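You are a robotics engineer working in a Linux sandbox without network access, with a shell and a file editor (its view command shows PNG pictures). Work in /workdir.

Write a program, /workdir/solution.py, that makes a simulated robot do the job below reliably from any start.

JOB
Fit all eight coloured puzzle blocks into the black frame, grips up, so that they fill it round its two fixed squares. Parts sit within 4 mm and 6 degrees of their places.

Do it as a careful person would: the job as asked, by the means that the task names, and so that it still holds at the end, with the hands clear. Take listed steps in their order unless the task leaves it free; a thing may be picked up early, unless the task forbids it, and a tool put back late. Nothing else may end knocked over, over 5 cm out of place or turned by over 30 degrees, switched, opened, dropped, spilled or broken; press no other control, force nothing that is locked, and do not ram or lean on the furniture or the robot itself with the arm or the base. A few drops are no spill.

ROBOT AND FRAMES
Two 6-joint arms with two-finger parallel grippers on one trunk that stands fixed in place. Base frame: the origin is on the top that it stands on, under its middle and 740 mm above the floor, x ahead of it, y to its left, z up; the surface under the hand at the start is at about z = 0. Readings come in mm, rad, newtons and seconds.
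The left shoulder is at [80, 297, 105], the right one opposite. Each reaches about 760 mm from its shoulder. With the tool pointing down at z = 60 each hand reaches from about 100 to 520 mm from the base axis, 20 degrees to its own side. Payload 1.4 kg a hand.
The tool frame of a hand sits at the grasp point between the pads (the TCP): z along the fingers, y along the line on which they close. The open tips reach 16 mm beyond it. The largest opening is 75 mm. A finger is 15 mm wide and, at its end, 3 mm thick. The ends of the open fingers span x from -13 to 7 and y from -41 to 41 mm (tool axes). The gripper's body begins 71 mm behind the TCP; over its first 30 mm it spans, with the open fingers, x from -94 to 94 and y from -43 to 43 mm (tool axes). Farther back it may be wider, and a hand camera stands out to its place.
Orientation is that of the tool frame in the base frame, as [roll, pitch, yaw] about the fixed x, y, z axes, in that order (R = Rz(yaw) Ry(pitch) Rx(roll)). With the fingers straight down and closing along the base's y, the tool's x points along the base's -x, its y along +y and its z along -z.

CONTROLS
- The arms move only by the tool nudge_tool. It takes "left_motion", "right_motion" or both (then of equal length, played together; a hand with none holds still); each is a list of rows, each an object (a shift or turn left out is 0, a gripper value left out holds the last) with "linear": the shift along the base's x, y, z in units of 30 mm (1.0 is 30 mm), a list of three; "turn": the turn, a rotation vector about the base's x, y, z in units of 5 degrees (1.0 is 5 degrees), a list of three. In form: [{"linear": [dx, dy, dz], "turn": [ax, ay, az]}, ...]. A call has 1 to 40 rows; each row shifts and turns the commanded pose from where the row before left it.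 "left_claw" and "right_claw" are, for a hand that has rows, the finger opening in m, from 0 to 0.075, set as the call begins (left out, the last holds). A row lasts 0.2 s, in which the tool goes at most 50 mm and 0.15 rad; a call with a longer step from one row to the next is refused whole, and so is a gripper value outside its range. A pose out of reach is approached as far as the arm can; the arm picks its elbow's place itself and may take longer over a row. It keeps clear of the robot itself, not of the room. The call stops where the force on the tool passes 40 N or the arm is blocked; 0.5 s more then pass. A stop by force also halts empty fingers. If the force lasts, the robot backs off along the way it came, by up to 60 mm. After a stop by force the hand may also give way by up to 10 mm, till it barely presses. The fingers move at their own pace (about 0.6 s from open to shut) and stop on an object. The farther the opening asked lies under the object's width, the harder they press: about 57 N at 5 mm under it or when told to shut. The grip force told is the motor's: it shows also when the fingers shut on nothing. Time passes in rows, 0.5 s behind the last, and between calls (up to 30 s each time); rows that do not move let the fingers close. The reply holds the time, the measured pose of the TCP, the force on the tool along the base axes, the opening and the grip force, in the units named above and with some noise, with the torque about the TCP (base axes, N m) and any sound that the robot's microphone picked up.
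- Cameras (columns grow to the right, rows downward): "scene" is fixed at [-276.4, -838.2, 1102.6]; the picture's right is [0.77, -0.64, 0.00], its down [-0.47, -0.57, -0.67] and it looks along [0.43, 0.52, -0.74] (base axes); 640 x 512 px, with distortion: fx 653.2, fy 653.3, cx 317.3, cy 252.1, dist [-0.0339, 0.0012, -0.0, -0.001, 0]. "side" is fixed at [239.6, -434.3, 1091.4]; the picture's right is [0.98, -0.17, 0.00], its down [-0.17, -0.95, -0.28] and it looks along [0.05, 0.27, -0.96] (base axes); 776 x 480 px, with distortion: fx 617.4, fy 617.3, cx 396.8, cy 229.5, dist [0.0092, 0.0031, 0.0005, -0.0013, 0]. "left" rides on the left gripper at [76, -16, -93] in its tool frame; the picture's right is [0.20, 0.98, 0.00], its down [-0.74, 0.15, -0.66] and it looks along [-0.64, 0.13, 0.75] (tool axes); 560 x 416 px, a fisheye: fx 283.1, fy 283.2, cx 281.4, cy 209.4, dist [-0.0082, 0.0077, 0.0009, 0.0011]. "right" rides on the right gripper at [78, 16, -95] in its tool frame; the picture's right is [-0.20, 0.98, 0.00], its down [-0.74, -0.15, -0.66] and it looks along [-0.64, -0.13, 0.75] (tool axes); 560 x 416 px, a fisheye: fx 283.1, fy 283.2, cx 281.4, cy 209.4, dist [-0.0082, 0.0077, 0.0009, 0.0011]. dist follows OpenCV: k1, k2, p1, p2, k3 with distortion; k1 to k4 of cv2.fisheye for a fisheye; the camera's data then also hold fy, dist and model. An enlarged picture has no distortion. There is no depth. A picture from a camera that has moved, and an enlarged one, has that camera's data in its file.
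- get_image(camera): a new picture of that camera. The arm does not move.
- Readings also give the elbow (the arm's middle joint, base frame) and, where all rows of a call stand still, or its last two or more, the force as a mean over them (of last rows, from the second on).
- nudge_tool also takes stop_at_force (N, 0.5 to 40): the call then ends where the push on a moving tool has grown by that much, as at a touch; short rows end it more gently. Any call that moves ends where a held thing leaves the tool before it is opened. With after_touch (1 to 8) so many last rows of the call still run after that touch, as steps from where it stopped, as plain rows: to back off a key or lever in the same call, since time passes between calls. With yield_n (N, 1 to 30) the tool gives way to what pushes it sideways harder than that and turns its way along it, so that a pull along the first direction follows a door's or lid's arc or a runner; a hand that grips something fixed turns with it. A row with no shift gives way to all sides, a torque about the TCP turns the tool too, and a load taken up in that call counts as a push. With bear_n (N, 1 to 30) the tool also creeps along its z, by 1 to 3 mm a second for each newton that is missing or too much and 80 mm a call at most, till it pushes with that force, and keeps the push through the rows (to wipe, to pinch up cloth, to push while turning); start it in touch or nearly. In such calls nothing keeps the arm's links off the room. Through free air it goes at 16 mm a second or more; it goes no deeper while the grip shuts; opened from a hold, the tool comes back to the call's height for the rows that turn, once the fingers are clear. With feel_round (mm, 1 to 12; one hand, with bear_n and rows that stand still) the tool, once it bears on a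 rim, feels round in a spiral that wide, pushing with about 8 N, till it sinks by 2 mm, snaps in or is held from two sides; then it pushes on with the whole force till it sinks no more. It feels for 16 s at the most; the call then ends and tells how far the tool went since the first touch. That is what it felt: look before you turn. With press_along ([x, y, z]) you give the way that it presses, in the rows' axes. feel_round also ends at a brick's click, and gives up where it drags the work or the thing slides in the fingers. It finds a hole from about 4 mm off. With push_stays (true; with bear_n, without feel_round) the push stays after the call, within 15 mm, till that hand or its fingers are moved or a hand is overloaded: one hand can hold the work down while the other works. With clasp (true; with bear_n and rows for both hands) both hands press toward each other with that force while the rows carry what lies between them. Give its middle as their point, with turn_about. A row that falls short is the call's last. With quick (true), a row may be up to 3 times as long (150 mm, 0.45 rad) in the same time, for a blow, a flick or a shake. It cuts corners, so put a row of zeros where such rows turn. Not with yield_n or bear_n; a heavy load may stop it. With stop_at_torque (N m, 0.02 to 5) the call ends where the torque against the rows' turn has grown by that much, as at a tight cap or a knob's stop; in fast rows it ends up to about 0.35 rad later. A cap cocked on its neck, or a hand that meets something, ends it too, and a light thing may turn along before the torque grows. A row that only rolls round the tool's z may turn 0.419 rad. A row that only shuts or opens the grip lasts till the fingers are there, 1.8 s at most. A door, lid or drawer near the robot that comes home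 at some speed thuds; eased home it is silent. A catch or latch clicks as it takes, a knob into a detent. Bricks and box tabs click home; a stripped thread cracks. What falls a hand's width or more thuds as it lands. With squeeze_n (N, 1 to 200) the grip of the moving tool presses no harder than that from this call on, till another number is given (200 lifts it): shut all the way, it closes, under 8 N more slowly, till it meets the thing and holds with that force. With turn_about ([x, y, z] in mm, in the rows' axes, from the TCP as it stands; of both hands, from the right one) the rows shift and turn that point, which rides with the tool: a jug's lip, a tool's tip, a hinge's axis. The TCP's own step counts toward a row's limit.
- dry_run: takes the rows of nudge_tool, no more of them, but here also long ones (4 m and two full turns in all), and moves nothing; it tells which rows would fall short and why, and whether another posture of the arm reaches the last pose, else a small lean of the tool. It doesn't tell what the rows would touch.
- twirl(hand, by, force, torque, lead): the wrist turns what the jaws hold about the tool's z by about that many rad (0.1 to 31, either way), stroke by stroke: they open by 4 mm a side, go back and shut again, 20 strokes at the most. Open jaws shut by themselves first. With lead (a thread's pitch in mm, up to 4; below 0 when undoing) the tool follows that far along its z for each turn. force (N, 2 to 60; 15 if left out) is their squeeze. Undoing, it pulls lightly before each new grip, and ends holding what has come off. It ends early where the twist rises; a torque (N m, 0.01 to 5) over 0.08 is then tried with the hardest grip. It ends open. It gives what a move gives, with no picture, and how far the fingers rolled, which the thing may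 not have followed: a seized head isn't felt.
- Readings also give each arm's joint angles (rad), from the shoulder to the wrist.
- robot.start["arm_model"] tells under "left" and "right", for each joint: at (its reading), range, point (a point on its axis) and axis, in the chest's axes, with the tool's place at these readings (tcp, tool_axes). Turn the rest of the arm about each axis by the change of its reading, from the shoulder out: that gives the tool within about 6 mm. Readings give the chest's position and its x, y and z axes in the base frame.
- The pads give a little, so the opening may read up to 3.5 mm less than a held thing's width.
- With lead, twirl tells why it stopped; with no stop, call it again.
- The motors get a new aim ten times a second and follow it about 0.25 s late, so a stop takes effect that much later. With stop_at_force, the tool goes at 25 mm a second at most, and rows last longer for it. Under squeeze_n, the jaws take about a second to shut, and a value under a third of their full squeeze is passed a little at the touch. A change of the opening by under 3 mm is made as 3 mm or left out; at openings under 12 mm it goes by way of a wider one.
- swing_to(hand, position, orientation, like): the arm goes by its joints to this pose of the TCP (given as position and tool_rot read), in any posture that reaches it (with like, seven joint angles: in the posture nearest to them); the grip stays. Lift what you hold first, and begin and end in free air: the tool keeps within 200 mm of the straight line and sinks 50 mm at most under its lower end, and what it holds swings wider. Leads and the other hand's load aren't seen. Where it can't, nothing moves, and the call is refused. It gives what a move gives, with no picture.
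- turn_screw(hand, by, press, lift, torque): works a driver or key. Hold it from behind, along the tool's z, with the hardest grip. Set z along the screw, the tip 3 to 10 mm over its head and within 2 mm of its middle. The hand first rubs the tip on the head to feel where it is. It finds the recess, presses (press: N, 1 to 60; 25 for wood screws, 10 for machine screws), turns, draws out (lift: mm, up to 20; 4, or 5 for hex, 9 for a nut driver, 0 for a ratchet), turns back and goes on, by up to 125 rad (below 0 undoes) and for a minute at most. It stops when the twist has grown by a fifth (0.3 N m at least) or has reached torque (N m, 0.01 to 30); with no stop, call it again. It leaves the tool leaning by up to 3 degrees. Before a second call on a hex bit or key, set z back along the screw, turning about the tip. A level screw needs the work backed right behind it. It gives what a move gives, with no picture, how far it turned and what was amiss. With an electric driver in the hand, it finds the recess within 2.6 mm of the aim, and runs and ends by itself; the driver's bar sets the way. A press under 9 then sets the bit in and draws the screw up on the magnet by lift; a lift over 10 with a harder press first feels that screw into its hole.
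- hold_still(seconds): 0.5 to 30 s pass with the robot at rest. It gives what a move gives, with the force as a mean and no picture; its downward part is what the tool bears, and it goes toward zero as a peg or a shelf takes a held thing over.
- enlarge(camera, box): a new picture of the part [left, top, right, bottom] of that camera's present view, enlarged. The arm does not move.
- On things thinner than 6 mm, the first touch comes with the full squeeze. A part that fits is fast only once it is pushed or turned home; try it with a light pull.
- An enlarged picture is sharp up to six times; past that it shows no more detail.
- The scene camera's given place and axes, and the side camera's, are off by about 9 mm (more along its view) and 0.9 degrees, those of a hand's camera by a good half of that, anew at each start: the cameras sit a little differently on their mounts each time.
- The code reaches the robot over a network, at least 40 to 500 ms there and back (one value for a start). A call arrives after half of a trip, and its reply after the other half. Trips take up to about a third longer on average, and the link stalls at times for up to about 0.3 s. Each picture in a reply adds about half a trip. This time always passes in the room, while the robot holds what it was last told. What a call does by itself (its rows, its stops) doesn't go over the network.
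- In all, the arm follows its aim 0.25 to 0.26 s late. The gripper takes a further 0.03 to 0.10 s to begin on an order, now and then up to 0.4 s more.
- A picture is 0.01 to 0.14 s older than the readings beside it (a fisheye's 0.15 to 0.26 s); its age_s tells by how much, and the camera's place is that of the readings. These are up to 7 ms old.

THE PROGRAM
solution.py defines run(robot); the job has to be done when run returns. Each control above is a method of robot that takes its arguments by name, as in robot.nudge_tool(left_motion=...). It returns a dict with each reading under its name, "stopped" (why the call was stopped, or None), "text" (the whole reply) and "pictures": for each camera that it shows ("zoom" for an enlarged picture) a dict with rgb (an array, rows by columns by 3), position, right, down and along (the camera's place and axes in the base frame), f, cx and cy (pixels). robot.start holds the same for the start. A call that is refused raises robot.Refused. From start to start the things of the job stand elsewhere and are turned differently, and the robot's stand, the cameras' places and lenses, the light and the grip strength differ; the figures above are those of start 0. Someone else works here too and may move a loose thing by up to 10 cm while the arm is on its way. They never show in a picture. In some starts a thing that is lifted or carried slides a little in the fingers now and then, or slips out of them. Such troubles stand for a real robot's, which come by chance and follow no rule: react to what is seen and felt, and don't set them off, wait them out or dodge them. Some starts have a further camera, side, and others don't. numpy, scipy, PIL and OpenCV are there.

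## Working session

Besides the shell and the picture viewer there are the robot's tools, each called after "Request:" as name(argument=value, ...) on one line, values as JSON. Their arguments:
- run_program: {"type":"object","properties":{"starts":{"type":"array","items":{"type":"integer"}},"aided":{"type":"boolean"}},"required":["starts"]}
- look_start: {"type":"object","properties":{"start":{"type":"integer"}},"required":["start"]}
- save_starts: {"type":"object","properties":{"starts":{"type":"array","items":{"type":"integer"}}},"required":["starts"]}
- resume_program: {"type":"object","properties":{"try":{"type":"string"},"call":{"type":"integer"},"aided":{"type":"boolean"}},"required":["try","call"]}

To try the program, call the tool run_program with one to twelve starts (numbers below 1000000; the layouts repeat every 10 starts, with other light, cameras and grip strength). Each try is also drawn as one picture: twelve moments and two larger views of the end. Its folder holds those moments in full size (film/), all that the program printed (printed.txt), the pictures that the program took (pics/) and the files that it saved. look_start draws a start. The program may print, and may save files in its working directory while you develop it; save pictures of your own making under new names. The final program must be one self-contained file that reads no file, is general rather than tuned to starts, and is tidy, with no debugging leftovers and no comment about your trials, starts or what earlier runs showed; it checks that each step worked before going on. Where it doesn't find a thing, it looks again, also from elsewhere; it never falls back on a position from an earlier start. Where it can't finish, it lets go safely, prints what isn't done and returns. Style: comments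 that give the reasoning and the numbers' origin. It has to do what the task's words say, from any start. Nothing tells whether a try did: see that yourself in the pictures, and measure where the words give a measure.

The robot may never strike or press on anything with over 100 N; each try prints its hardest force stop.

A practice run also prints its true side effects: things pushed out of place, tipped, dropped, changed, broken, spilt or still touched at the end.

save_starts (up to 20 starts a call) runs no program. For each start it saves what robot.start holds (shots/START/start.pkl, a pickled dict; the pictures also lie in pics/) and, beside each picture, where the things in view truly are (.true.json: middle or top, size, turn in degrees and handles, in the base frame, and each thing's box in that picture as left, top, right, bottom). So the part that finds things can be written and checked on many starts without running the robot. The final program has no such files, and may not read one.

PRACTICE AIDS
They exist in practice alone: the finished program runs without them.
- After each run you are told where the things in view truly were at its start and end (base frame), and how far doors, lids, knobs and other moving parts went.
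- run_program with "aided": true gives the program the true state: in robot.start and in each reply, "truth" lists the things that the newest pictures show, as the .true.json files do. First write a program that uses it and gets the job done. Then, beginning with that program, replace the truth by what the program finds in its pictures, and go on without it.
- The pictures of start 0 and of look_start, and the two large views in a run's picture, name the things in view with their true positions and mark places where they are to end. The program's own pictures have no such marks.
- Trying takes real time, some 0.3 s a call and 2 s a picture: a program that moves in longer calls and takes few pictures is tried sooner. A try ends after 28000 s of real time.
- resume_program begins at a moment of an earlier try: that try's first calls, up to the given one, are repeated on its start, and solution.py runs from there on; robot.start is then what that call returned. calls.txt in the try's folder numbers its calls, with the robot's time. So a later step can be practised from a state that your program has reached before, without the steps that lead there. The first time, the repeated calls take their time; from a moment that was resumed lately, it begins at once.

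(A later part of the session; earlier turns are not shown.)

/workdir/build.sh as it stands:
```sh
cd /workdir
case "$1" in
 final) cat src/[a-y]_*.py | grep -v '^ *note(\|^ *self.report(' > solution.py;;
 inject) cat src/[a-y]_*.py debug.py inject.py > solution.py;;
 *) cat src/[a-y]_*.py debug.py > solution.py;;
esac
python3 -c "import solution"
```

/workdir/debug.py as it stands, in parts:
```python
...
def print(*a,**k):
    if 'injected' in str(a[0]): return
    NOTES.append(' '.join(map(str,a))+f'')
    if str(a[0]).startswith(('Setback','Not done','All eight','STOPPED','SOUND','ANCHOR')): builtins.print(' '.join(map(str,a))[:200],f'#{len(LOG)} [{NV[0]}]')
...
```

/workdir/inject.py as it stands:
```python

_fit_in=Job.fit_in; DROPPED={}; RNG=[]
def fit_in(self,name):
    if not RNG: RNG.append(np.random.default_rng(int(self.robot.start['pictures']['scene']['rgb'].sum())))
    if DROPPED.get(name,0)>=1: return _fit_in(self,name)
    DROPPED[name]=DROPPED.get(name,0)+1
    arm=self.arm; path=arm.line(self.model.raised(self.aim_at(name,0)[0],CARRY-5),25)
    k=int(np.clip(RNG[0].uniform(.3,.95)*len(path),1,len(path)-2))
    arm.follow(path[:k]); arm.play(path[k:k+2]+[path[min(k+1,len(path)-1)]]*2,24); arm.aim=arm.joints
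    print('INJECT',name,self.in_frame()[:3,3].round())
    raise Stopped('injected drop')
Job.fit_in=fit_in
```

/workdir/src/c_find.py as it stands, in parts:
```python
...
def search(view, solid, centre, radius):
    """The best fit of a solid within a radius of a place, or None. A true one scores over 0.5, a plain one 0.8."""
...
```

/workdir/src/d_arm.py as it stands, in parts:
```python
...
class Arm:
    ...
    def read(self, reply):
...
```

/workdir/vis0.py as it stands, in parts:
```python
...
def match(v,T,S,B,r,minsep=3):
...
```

```bash
cd /workdir; sh build.sh final; awk 'length>120{print FILENAME": "FNR": "length}' solution.py; wc -l solution.py; grep -n "note\|report\|open(\|truth\|pickle" solution.py; sed -n '/^# -* the job/,$p' solution.py | head -330
```

```text
1460 solution.py
# ---------------------------------------------------------------- the job
WIDE, AJAR = 75, 32  # the fingers' opening to look between them, and to pass over a grip with 10 mm a side
EMPTY, TOO_WIDE = 8, 18.3  # a grip reads 9 to 17.8 between the pads, flat or by its corners; a block's body is 19.2
HOVER, POISED = 35, 7  # the hand's heights over a hold: well clear of the grip, and with the tips beside its top
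CARRY = 52  # over the board: a carried block's underside clears the grips in the frame by 18 mm
GATE = THICK - 2  # over the frame's floor: here a sinking block's chamfers have passed those round its hole
SEATED = 3.0  # no corner of a seated block is farther from its place; that is within the job's 4 mm and 6 degrees
LOOKOUT = 150  # the hand's height for looking round, with the fingertips well above what lies on the table
# How far a pose may be off along and about its axes. The readings' error changes with the posture, so it is
# the length of the move since the last look that counts.
FAR = [8, 8, 8, 0.03, 0.03, 0.03]  # after a long move of the arm
NEAR = [3, 3, 3, 0.007, 0.007, 0.01]  # after a short one
GRIPPED = [2, 2, 2, 0.01, 0.01, 0.02]  # after the fingers have shut on it, or let it go
STEADY = [0.3, 0.3, 0.3, 0.003, 0.003, 0.003]  # while they hold it
SLID = [6, 6, 6, 0.2, 0.2, 0.2]  # after it has slid in them
RESTING = [0.3, 0.3, 0.02, 0.0005, 0.0005, 0.008]  # while it lies in the frame, where others may nudge it


class Setback(Exception):
    """A step did not work; the block has to be looked for afresh."""


class Job:
    """All poses in the base frame are as the arm's readings place them, so they hold only near where they were seen."""

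    def __init__(self, robot):
        self.robot = robot
        self.arm, self.idle = Arm(robot, "right"), Arm(robot, "left")
        self.model = self.arm.model
        self.eye = Eye(robot, self.arm)
        self.site = self.puzzle = None  # the frame's pose and its layout
        self.table = self.model.at(280, 0.3, 0), 500  # the middle and radius of what the arm can reach of the table
        self.loose, self.placed = {}, {}  # blocks' poses: in the base frame, and in the frame's
        self.held = None  # the held block's pose in the tool's frame
        self.missed = {name: [] for name in BLOCKS}  # the tool's poses with which a block was not taken
        self.tries = dict.fromkeys(BLOCKS, 0)
        self.doubt = False  # whether the placed blocks have to be looked over
        self.troubles = Setback, Stopped, robot.Refused

    # ------------------------------------------------------------ looking
    def viewpoint(self, point, turn=0.0):
        """A pose from which the camera sees a point beyond or between the fingertips."""
        radius, bearing = self.model.radius(point), self.model.bearing(point)
        # The farther the point, the more the hand has to stay back and lean out.
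        for lean, back in ((0, 0), (10, 20), (20, 45), (30, 70), (35, 100), (40, 140), (40, 220), (40, 300)):
            place = self.model.at(max(radius - back, 150), bearing, LOOKOUT)
            goal = pointing(place, bearing + turn, np.radians(lean))
            if self.strain(goal) < 0.4:
                return goal
        raise Setback("it is out of reach")

    def rounds(self):
        """Poses from which the hand's camera sees all that the arm can reach."""
        for radius, bearings in ((330, (15, -20, 50, -55)), (170, (-20, 30, 70))):
            for bearing in np.radians(bearings):
                yield pointing(self.model.at(radius, bearing, LOOKOUT + 20), bearing, 0.2)

    def travel(self, goal):
        self.arm.go(goal, WIDE if self.held is None else None)

    def overviews(self):
        yield View(self.robot.get_image(camera="scene")["pictures"]["scene"])
        for goal in self.rounds():
            self.travel(goal)
            yield self.eye.look()

    def hints(self, solid, last):
        """Places to look for a part: where it was last seen, then what one overview after another suggests."""
        if last is not None:
            yield last
        for view in self.overviews():
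            body = search(view, solid, *self.table)
            if body and body.score > 0.5 and self.model.radius(body.at[:3, 3]) < 780:
                yield body.at

    def notice(self, view, centre, radius):
        """Notes where a picture plainly shows loose blocks."""
        for name, solid in BLOCKS.items():
            body = None if name in self.placed else search(view, solid, centre, radius)
            if body and body.score > 0.7:
                self.loose[name] = body.at

    def close_look(self, solid, at, spread, twists=(0,)):
        """Fits a part, known to a few mm, in an enlarged picture. Returns its pose, or None."""
        starts = [at @ pose(turn=twist * UP) for twist in twists]
        view = self.eye.look([moved(start, solid.corners) for start in starts], margin=10 + 2 * spread[0])
        fits = [fit(view, solid, start, spread, distance) for start in starts for distance in (0, 2 * spread[0])]
        if max(body.support for body in fits) < 0.7:
            fits.append(fit(view, solid, at, SLID, 15))
        body = max(fits, key=lambda body: body.support)
        return body.at if body.support > 0.5 and body.seen > 20 else None

    def inspections(self, solid, last):
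        """Goes to look at each place where a part may be, from several sides, and gives the poses it finds."""
        for hint in self.hints(solid, last):
            for turn in (0, 0.8, -0.8):
                self.travel(self.viewpoint(hint[:3, 3], turn))
                view = self.eye.look()
                self.notice(view, hint[:3, 3], 300)
                body = search(view, solid, hint[:3, 3], 200)  # someone may have moved it by 100 mm
                if body and body.score > 0.5:
                    hint = body.at
                    at = self.close_look(solid, hint, FAR)
                    if at is not None:
                        yield at
                elif turn:
                    break

    def prepare(self):
        """Lifts both hands clear of what lies on the table, and finds where the hand's camera sits."""
        if self.idle.tool[2, 3] < LOOKOUT:
            self.idle.go(pose((LOOKOUT + 20 - self.idle.tool[2, 3]) * UP) @ self.idle.tool, pace=8)
        for goal in [pose((LOOKOUT - self.arm.tool[2, 3]) * UP) @ self.arm.tool, *self.rounds()]:
            self.arm.go(goal, 50)  # at this opening both tips fit in one sharp picture
            self.arm.grip(50)
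            if self.eye.calibrate():
                self.notice(View(self.robot.start["pictures"]["scene"]), *self.table)
                return
        raise Setback("the hand's camera does not show the fingertips")

    def find_frame(self):
        """Finds the frame; the first time also its two fixed squares, and so where each block belongs."""
        bare = frame_solid([])
        grid = list(itertools.product(range(COLUMNS), range(ROWS)))
        tops = np.c_[cell_centre(grid), np.full(len(grid), RIM)]
        for at in self.inspections(bare, self.site):
            if self.puzzle:  # without its squares it looks the same from either end
                self.site = at @ pose(turn=np.pi * UP * (at[:3, 0] @ self.site[:3, 0] < 0))
                return
            view = self.eye.look(moved(at, bare.corners))
            pixels = view.project(moved(inverse(view.pose) @ at, tops))
            dark = sample(cv2.blur(view.likeness("frame"), (9, 9)), pixels[None])[0] * view.shows(pixels)
            first, second, third = np.argsort(-dark)[:3]
            fixed = [grid[first], grid[second]]
            cover = dark[second] > dark[third] + 0.25 and exact_cover(set(grid) - set(fixed), list(SHAPES))
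            if cover:
                self.site, self.puzzle = at, Puzzle(fixed, cover)
                return
        if not self.puzzle:  # later on, blocks may hide it; the board's stops hold it where it was
            raise Setback("the frame with its two fixed squares is not to be seen")

    def find(self, name):
        for at in self.inspections(BLOCKS[name], self.loose.get(name)):
            self.loose[name] = at
            return at
        self.loose.pop(name, None)
        raise Setback("it is not to be seen")

    # ------------------------------------------------------------ choosing a hold
    def strain(self, tool):
        """How awkward a pose is: near the end of a joint, stretched, or cramped. Infinite out of reach."""
        # The robot keeps the camera about 90 mm from the axis of the arm's base, which is 100 mm high.
        camera = (tool @ self.eye.mount)[:3, 3]
        room = np.hypot(self.model.radius(camera), max(camera[2] - 100, 0))
        joints = self.model.posture(tool) if room > 95 else None
        if joints is None:
            return np.inf
        # Within these bounds the roll, the elbow and the pitch have travel left for any correction.
        excess = [abs(joints[5]) - 1.6, 0.95 - joints[2], 2 * (joints[3] - 1.35), (115 - room) / 40]
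        return np.maximum(excess, 0).sum()

    def misgiving(self, name, tool):
        """Counts the tries with much the same pose of the tool in which a block was not taken."""
        apart = [six(inverse(tool) @ other) * [1, 1, 1, 100, 100, 100] for other in self.missed[name]]
        return sum(np.linalg.norm(step) < 30 for step in apart)

    def from_frame(self, points):
        """The least distance, seen from above, from some points to the frame."""
        out = np.abs(moved(inverse(self.site), points)[:, :2]) - self.puzzle.solid.boxes.max((0, 1))[:2]
        return np.linalg.norm(np.maximum(out, 0), axis=1).min()

    def clearance(self, name, points):
        """The same to the frame and to other blocks."""
        points = np.reshape(points, (-1, 3))
        least = self.from_frame(points)
        for other, at in self.loose.items():
            if other != name:
                cells = moved(at, cell_points(other))
                least = min(least, np.linalg.norm(points[:, None, :2] - cells[:, :2], axis=2).min() - 0.7 * CELL)
        return least

    def camera_is_clear(self, name, block, hold):
        """A hand that leans far carries its camera low. The camera's case reaches 18 mm from its lens."""
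        camera = (block @ hold @ self.eye.mount)[:3, 3]
        # A block that lies flat shows what is level better than the arm's readings do.
        level = block if tilt_of(block) < 0.12 else pose(block[:3, 3])
        beside_board = (np.abs(moved(inverse(self.site), block[:3, 3])[:2]) > BOARD).any()
        height = moved(inverse(level), camera)[2] - 18 - BOARD_Z * beside_board
        return height > TALL + 15 or (height > 4 and self.clearance(name, camera) > 35)

    def direct_hold(self, name, block):
        """The best hold with which a block can be taken and then put in its place, or None."""
        place, best, cheapest = self.site @ self.puzzle.places[name], None, 1.5
        middle = cell_points(name).mean(0) / CELL
        # The camera's view is already 41 degrees off the fingers; with more lean it would see the hole too flat.
        for lean, quarters in itertools.product(np.radians([0, 6, 12, 18]), range(4)):
            hold = hold_pose(quarters * np.pi / 2, lean)
            # The fingers hide what lies beyond them, so the block's bulk is best toward the camera.
            cost = 2 * lean - 0.2 * middle @ hold[:3, 0] + self.misgiving(name, block @ hold)
            for at in (block, place):
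                cost += self.strain(at @ hold) if cost < cheapest else np.inf
            if cost < cheapest and self.camera_is_clear(name, block, hold):
                best, cheapest = hold, cost
        return best

    def rough_hold(self, name, block):
        """The best hold with which a block can be taken at all, if need be by its grip's corners."""
        best, cheapest = None, np.inf
        twists = np.radians([0, -12, 12, -24, 24, -35, 35, 45])
        leans = np.radians([*range(0, 40, 4), *range(40, 70, 2), -8, -16, -24, -32])  # far out, each degree counts
        for twist, lean, quarters in itertools.product(twists, leans, range(4)):
            hold, cost = hold_pose(quarters * np.pi / 2 + twist, lean), abs(lean) + abs(twist)
            if cost < cheapest and self.camera_is_clear(name, block, hold):
                cost += 2 * self.strain(block @ hold) + 0.5 * self.misgiving(name, block @ hold)
                if cost < cheapest:
                    best, cheapest = hold, cost
        if best is None:
            raise Setback("it is out of reach")
        return best

    def choose_hold(self, name, block):
        """A hold for the block, and whether it will do for putting it in its place."""
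        hold = self.direct_hold(name, block)
        return (self.rough_hold(name, block), False) if hold is None else (hold, True)

    def free_spot(self, name):
        """The tool's pose for setting the held block down on the board, where a better hold can be had."""
        here = (self.arm.tool @ self.held)[:3, 3]
        (end, side), yaws = BOARD.astype(int) // 20 * 20 - [40, 60], np.radians(range(0, 360, 15))
        # A block that hangs too far askew is set down as if it hung straight; it then tips flat.
        for hold in (inverse(self.held), hold_pose(yaw_of(inverse(self.held) @ pointing(0, 0, 0)), 0)):
            spots = []
            for x, y, yaw in itertools.product(range(-end, end + 1, 20), range(-side, side + 1, 20), yaws):
                at = self.site @ pose([x, y, BOARD_Z - FLOOR_Z], yaw * UP)
                # Wholly on the board, beside the frame, and where the fingers can point straight down.
                if abs(x) > 120 and 220 < self.model.radius(at[:3, 3]) < 440:
                    ahead = np.cos(yaw_of(at @ hold @ pointing(0, 0, 0)) - self.model.bearing(at[:3, 3]))
                    spots.append((np.linalg.norm(at[:3, 3] - here) - 60 * ahead, at))
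            spots.sort(key=lambda spot: spot[0])
            for room, (_, at) in itertools.product((50, 35, 22), spots):
                if (self.clearance(name, moved(at, cell_points(name))) > room and self.camera_is_clear(name, at, hold)
                        and self.strain(at @ hold) < 0.1 and self.direct_hold(name, at) is not None):
                    return at @ hold
        raise Setback("there is no free spot to set it down")

    # ------------------------------------------------------------ taking and setting down
    def close_in(self, name, block):
        """Brings the fingertips beside a block's grip, looking again after each move.

        Returns the block's pose, the hold, and whether that is a direct one."""
        arm, spread, height, hold = self.arm, FAR, HOVER, None
        for _ in range(6):
            if hold is None:
                hold, direct = self.choose_hold(name, block)
                aimed = block @ hold
            arm.go(self.model.raised(block @ hold, height), AJAR, pace=20 if spread is FAR else 6)
            block = self.close_look(BLOCKS[name], block, spread)
            if block is None:
                raise Setback("it is no longer where it was")
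            self.loose[name], spread = block, NEAR
            off = np.abs(six(inverse(arm.tool) @ self.model.raised(block @ hold, height)))
            if height == POISED:
                if (off < [7, 5, 9, 0.06, 0.06, 0.06]).all():  # the wrist alone makes up for so much
                    self.missed[name].append(aimed)  # till the fingers have it
                    return block, hold, direct
            elif self.strain(block @ hold) > self.strain(aimed) + 0.05:
                hold = None  # at the edge of the reach, a few mm more call for another hold
            elif (off < [15, 12, 20, 0.15, 0.15, 0.15]).all():
                arm.anchor()
                height = POISED
        self.missed[name].append(aimed)
        raise Setback("the hand does not get over its grip")

    def take(self, name, block):
        """Takes a block by its grip and lifts it. Tells whether the hold is a direct one."""
        arm = self.arm
        block, hold, direct = self.close_in(name, block)
        arm.inch(block @ hold, PAD)
        if np.linalg.norm(moved(arm.tool, PAD) - moved(block @ hold, PAD)) > 4:  # a third of the grip
            raise Setback("the fingers do not get to its grip")
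        held = inverse(arm.tool) @ block
        arm.grip(0)
        if not EMPTY < arm.opening < TOO_WIDE:
            raise Setback("the fingers missed its grip")
        self.held = held
        self.missed[name].clear()
        arm.go(self.model.raised(arm.tool, CARRY), pace=10)
        self.check_hold(name)
        return direct

    def check_hold(self, name):
        """Measures how the block sits in the fingers; they may have turned it square to themselves."""
        twist = (yaw_of(inverse(self.held) @ pointing(0, 0, 0)) + np.pi / 4) % (np.pi / 2) - np.pi / 4
        shares = np.linspace(0, 1, 1 + int(abs(twist) / 0.15))
        at = self.close_look(BLOCKS[name], self.arm.tool @ self.held, GRIPPED, twist * shares)
        if at is None or self.arm.opening < EMPTY:
            raise Setback("it is not as it should be in the fingers")
        self.held = inverse(self.arm.tool) @ at

    def let_go(self, name):
        """Opens the fingers and lifts them off the grip."""
        self.loose[name] = self.arm.tool @ self.held
        self.held = None
        self.arm.grip(AJAR)
        self.arm.go(self.model.raised(self.arm.tool, 45), pace=10)

    def set_down(self, name):
        """Puts the held block on a free spot."""
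        goal = self.free_spot(name)
        self.arm.go(self.model.raised(goal, CARRY))
        self.arm.go(self.model.tipped(goal, 25), pace=8)
        self.touch_down()
        self.let_go(name)

    def touch_down(self):
        """Lowers the held block till the arm's readings show that it follows no more."""
        for _ in range(12):
            if not self.arm.inch(self.model.tipped(self.arm.tool, -20), PAD):
                return
        raise Setback("it found nothing to stand on")

    # ------------------------------------------------------------ fitting
    def sight(self, name=None, spread=NEAR, margin=22):
        """Fits the frame, the placed blocks and the held one in one picture of a block's place, or of all places.

        The camera's own error then drops out of how the held block stands to its hole. Returns the placed blocks."""
        arm = self.arm
        corners = moved(self.puzzle.places[name], BLOCKS[name].corners) if name else self.puzzle.solid.corners
        rim = np.array(list(itertools.product((-margin, margin), (-margin, margin), [0])))
        points = moved(self.site, corners.reshape(-1, 1, 3) + rim).reshape(-1, 3)
```

```bash
cd /workdir; for d in runs/020_*; do echo $d; grep -n "not to be seen\|Not done\|All eight" $d/notes.txt | head -3 | cut -c1-150; ls $d/film | tail -3 | tr '\n' ' '; echo; done
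```

```text
runs/020_start20
416:Setback with the red block: it is not to be seen
444:Setback with the red block: it is not to be seen
472:Setback with the red block: it is not to be seen
09_1700s.png 10_1986s.png 11_2091s.png 
runs/020_start22
493:Setback with the white block: it is not to be seen
518:Setback with the white block: it is not to be seen
539:Setback with the white block: it is not to be seen
09_3168s.png 10_3659s.png 11_4438s.png 
runs/020_start24
832:All eight blocks are in the frame.
09_927s.png 10_1087s.png 11_1280s.png 
runs/020_start25
781:All eight blocks are in the frame.
09_936s.png 10_1155s.png 11_1299s.png 
runs/020_start29
559:Setback with the white block: it is not to be seen
582:Setback with the white block: it is not to be seen
605:Setback with the white block: it is not to be seen
09_2857s.png 10_3232s.png 11_3627s.png 
runs/020_start38
689:Setback with the white block: it is not to be seen
723:Setback with the white block: it is not to be seen
757:Setback with the white block: it is not to be seen
09_1723s.png 10_1836s.png 11_2036s.png 
```

```bash
cd /workdir; python3 - <<'E'
import cv2,numpy as np,re
ims=[]
for s in (20,22,29,38):
    L=open(f'runs/020_start{s}/notes.txt').read().splitlines()
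    k=[i for i,l in enumerate(L) if 'not to be seen' in l][0]
    tags=[(i,int(re.search(r'\[(\d+)\]',l).group(1)),l) for i,l in enumerate(L[:k]) if re.match(r' *\[\d+\]',l)]
    j=[i for i,l in enumerate(L[:k]) if l.startswith('INJECT')][-1]
    print(s,L[j]); nxt=[t for t in tags if t[0]>j]
    for t in nxt[:6]: print('   ',t[2])
    row=[cv2.resize(cv2.imread(f'runs/020_start{s}/ov/{t[1]:03d}.jpg'),(480,360)) for t in nxt[1:5]]
    ims.append(np.hstack(row))
cv2.imwrite('tmp_a.png',np.vstack(ims))
E
```

```text
20 INJECT red [ 66. -34.  43.]
       [89] inspect 0.70 fra 0.73/289
       [90] close fra 0.74/301
       [91] inspect 0.35 red 0.35/139
       [92] inspect 0.48 red 0.50/217
       [93] inspect 0.41 red 0.48/117
       [94] inspect 0.37 red 0.37/123
22 INJECT white [-30.   5.  42.]
       [102] inspect 0.64 fra 0.64/240
       [103] close fra 0.75/406
       [104] inspect 0.46 whi 0.59/164
       [105] inspect 0.48 whi 0.48/104
       [106] inspect 0.37 whi 0.71/75
       [107] inspect 0.00 whi 0.00/110
29 INJECT white [-31.   3.  43.]
       [124] inspect 0.67 fra 0.67/242
       [125] close fra 0.62/398
       [126] inspect 0.50 whi 0.50/195
       [127] close whi 0.34/220
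       [128] inspect 0.31 whi 0.54/158
       [129] inspect 0.00 whi 0.00/156
38 INJECT white [-28.   6.  43.]
       [149] inspect 0.67 fra 0.67/245
       [150] close fra 0.70/347
       [151] inspect 0.43 whi 0.43/199
       [152] inspect 0.51 whi 0.68/145
       [153] close whi 0.37/179
       [154] inspect 0.00 whi 0.00/105
```

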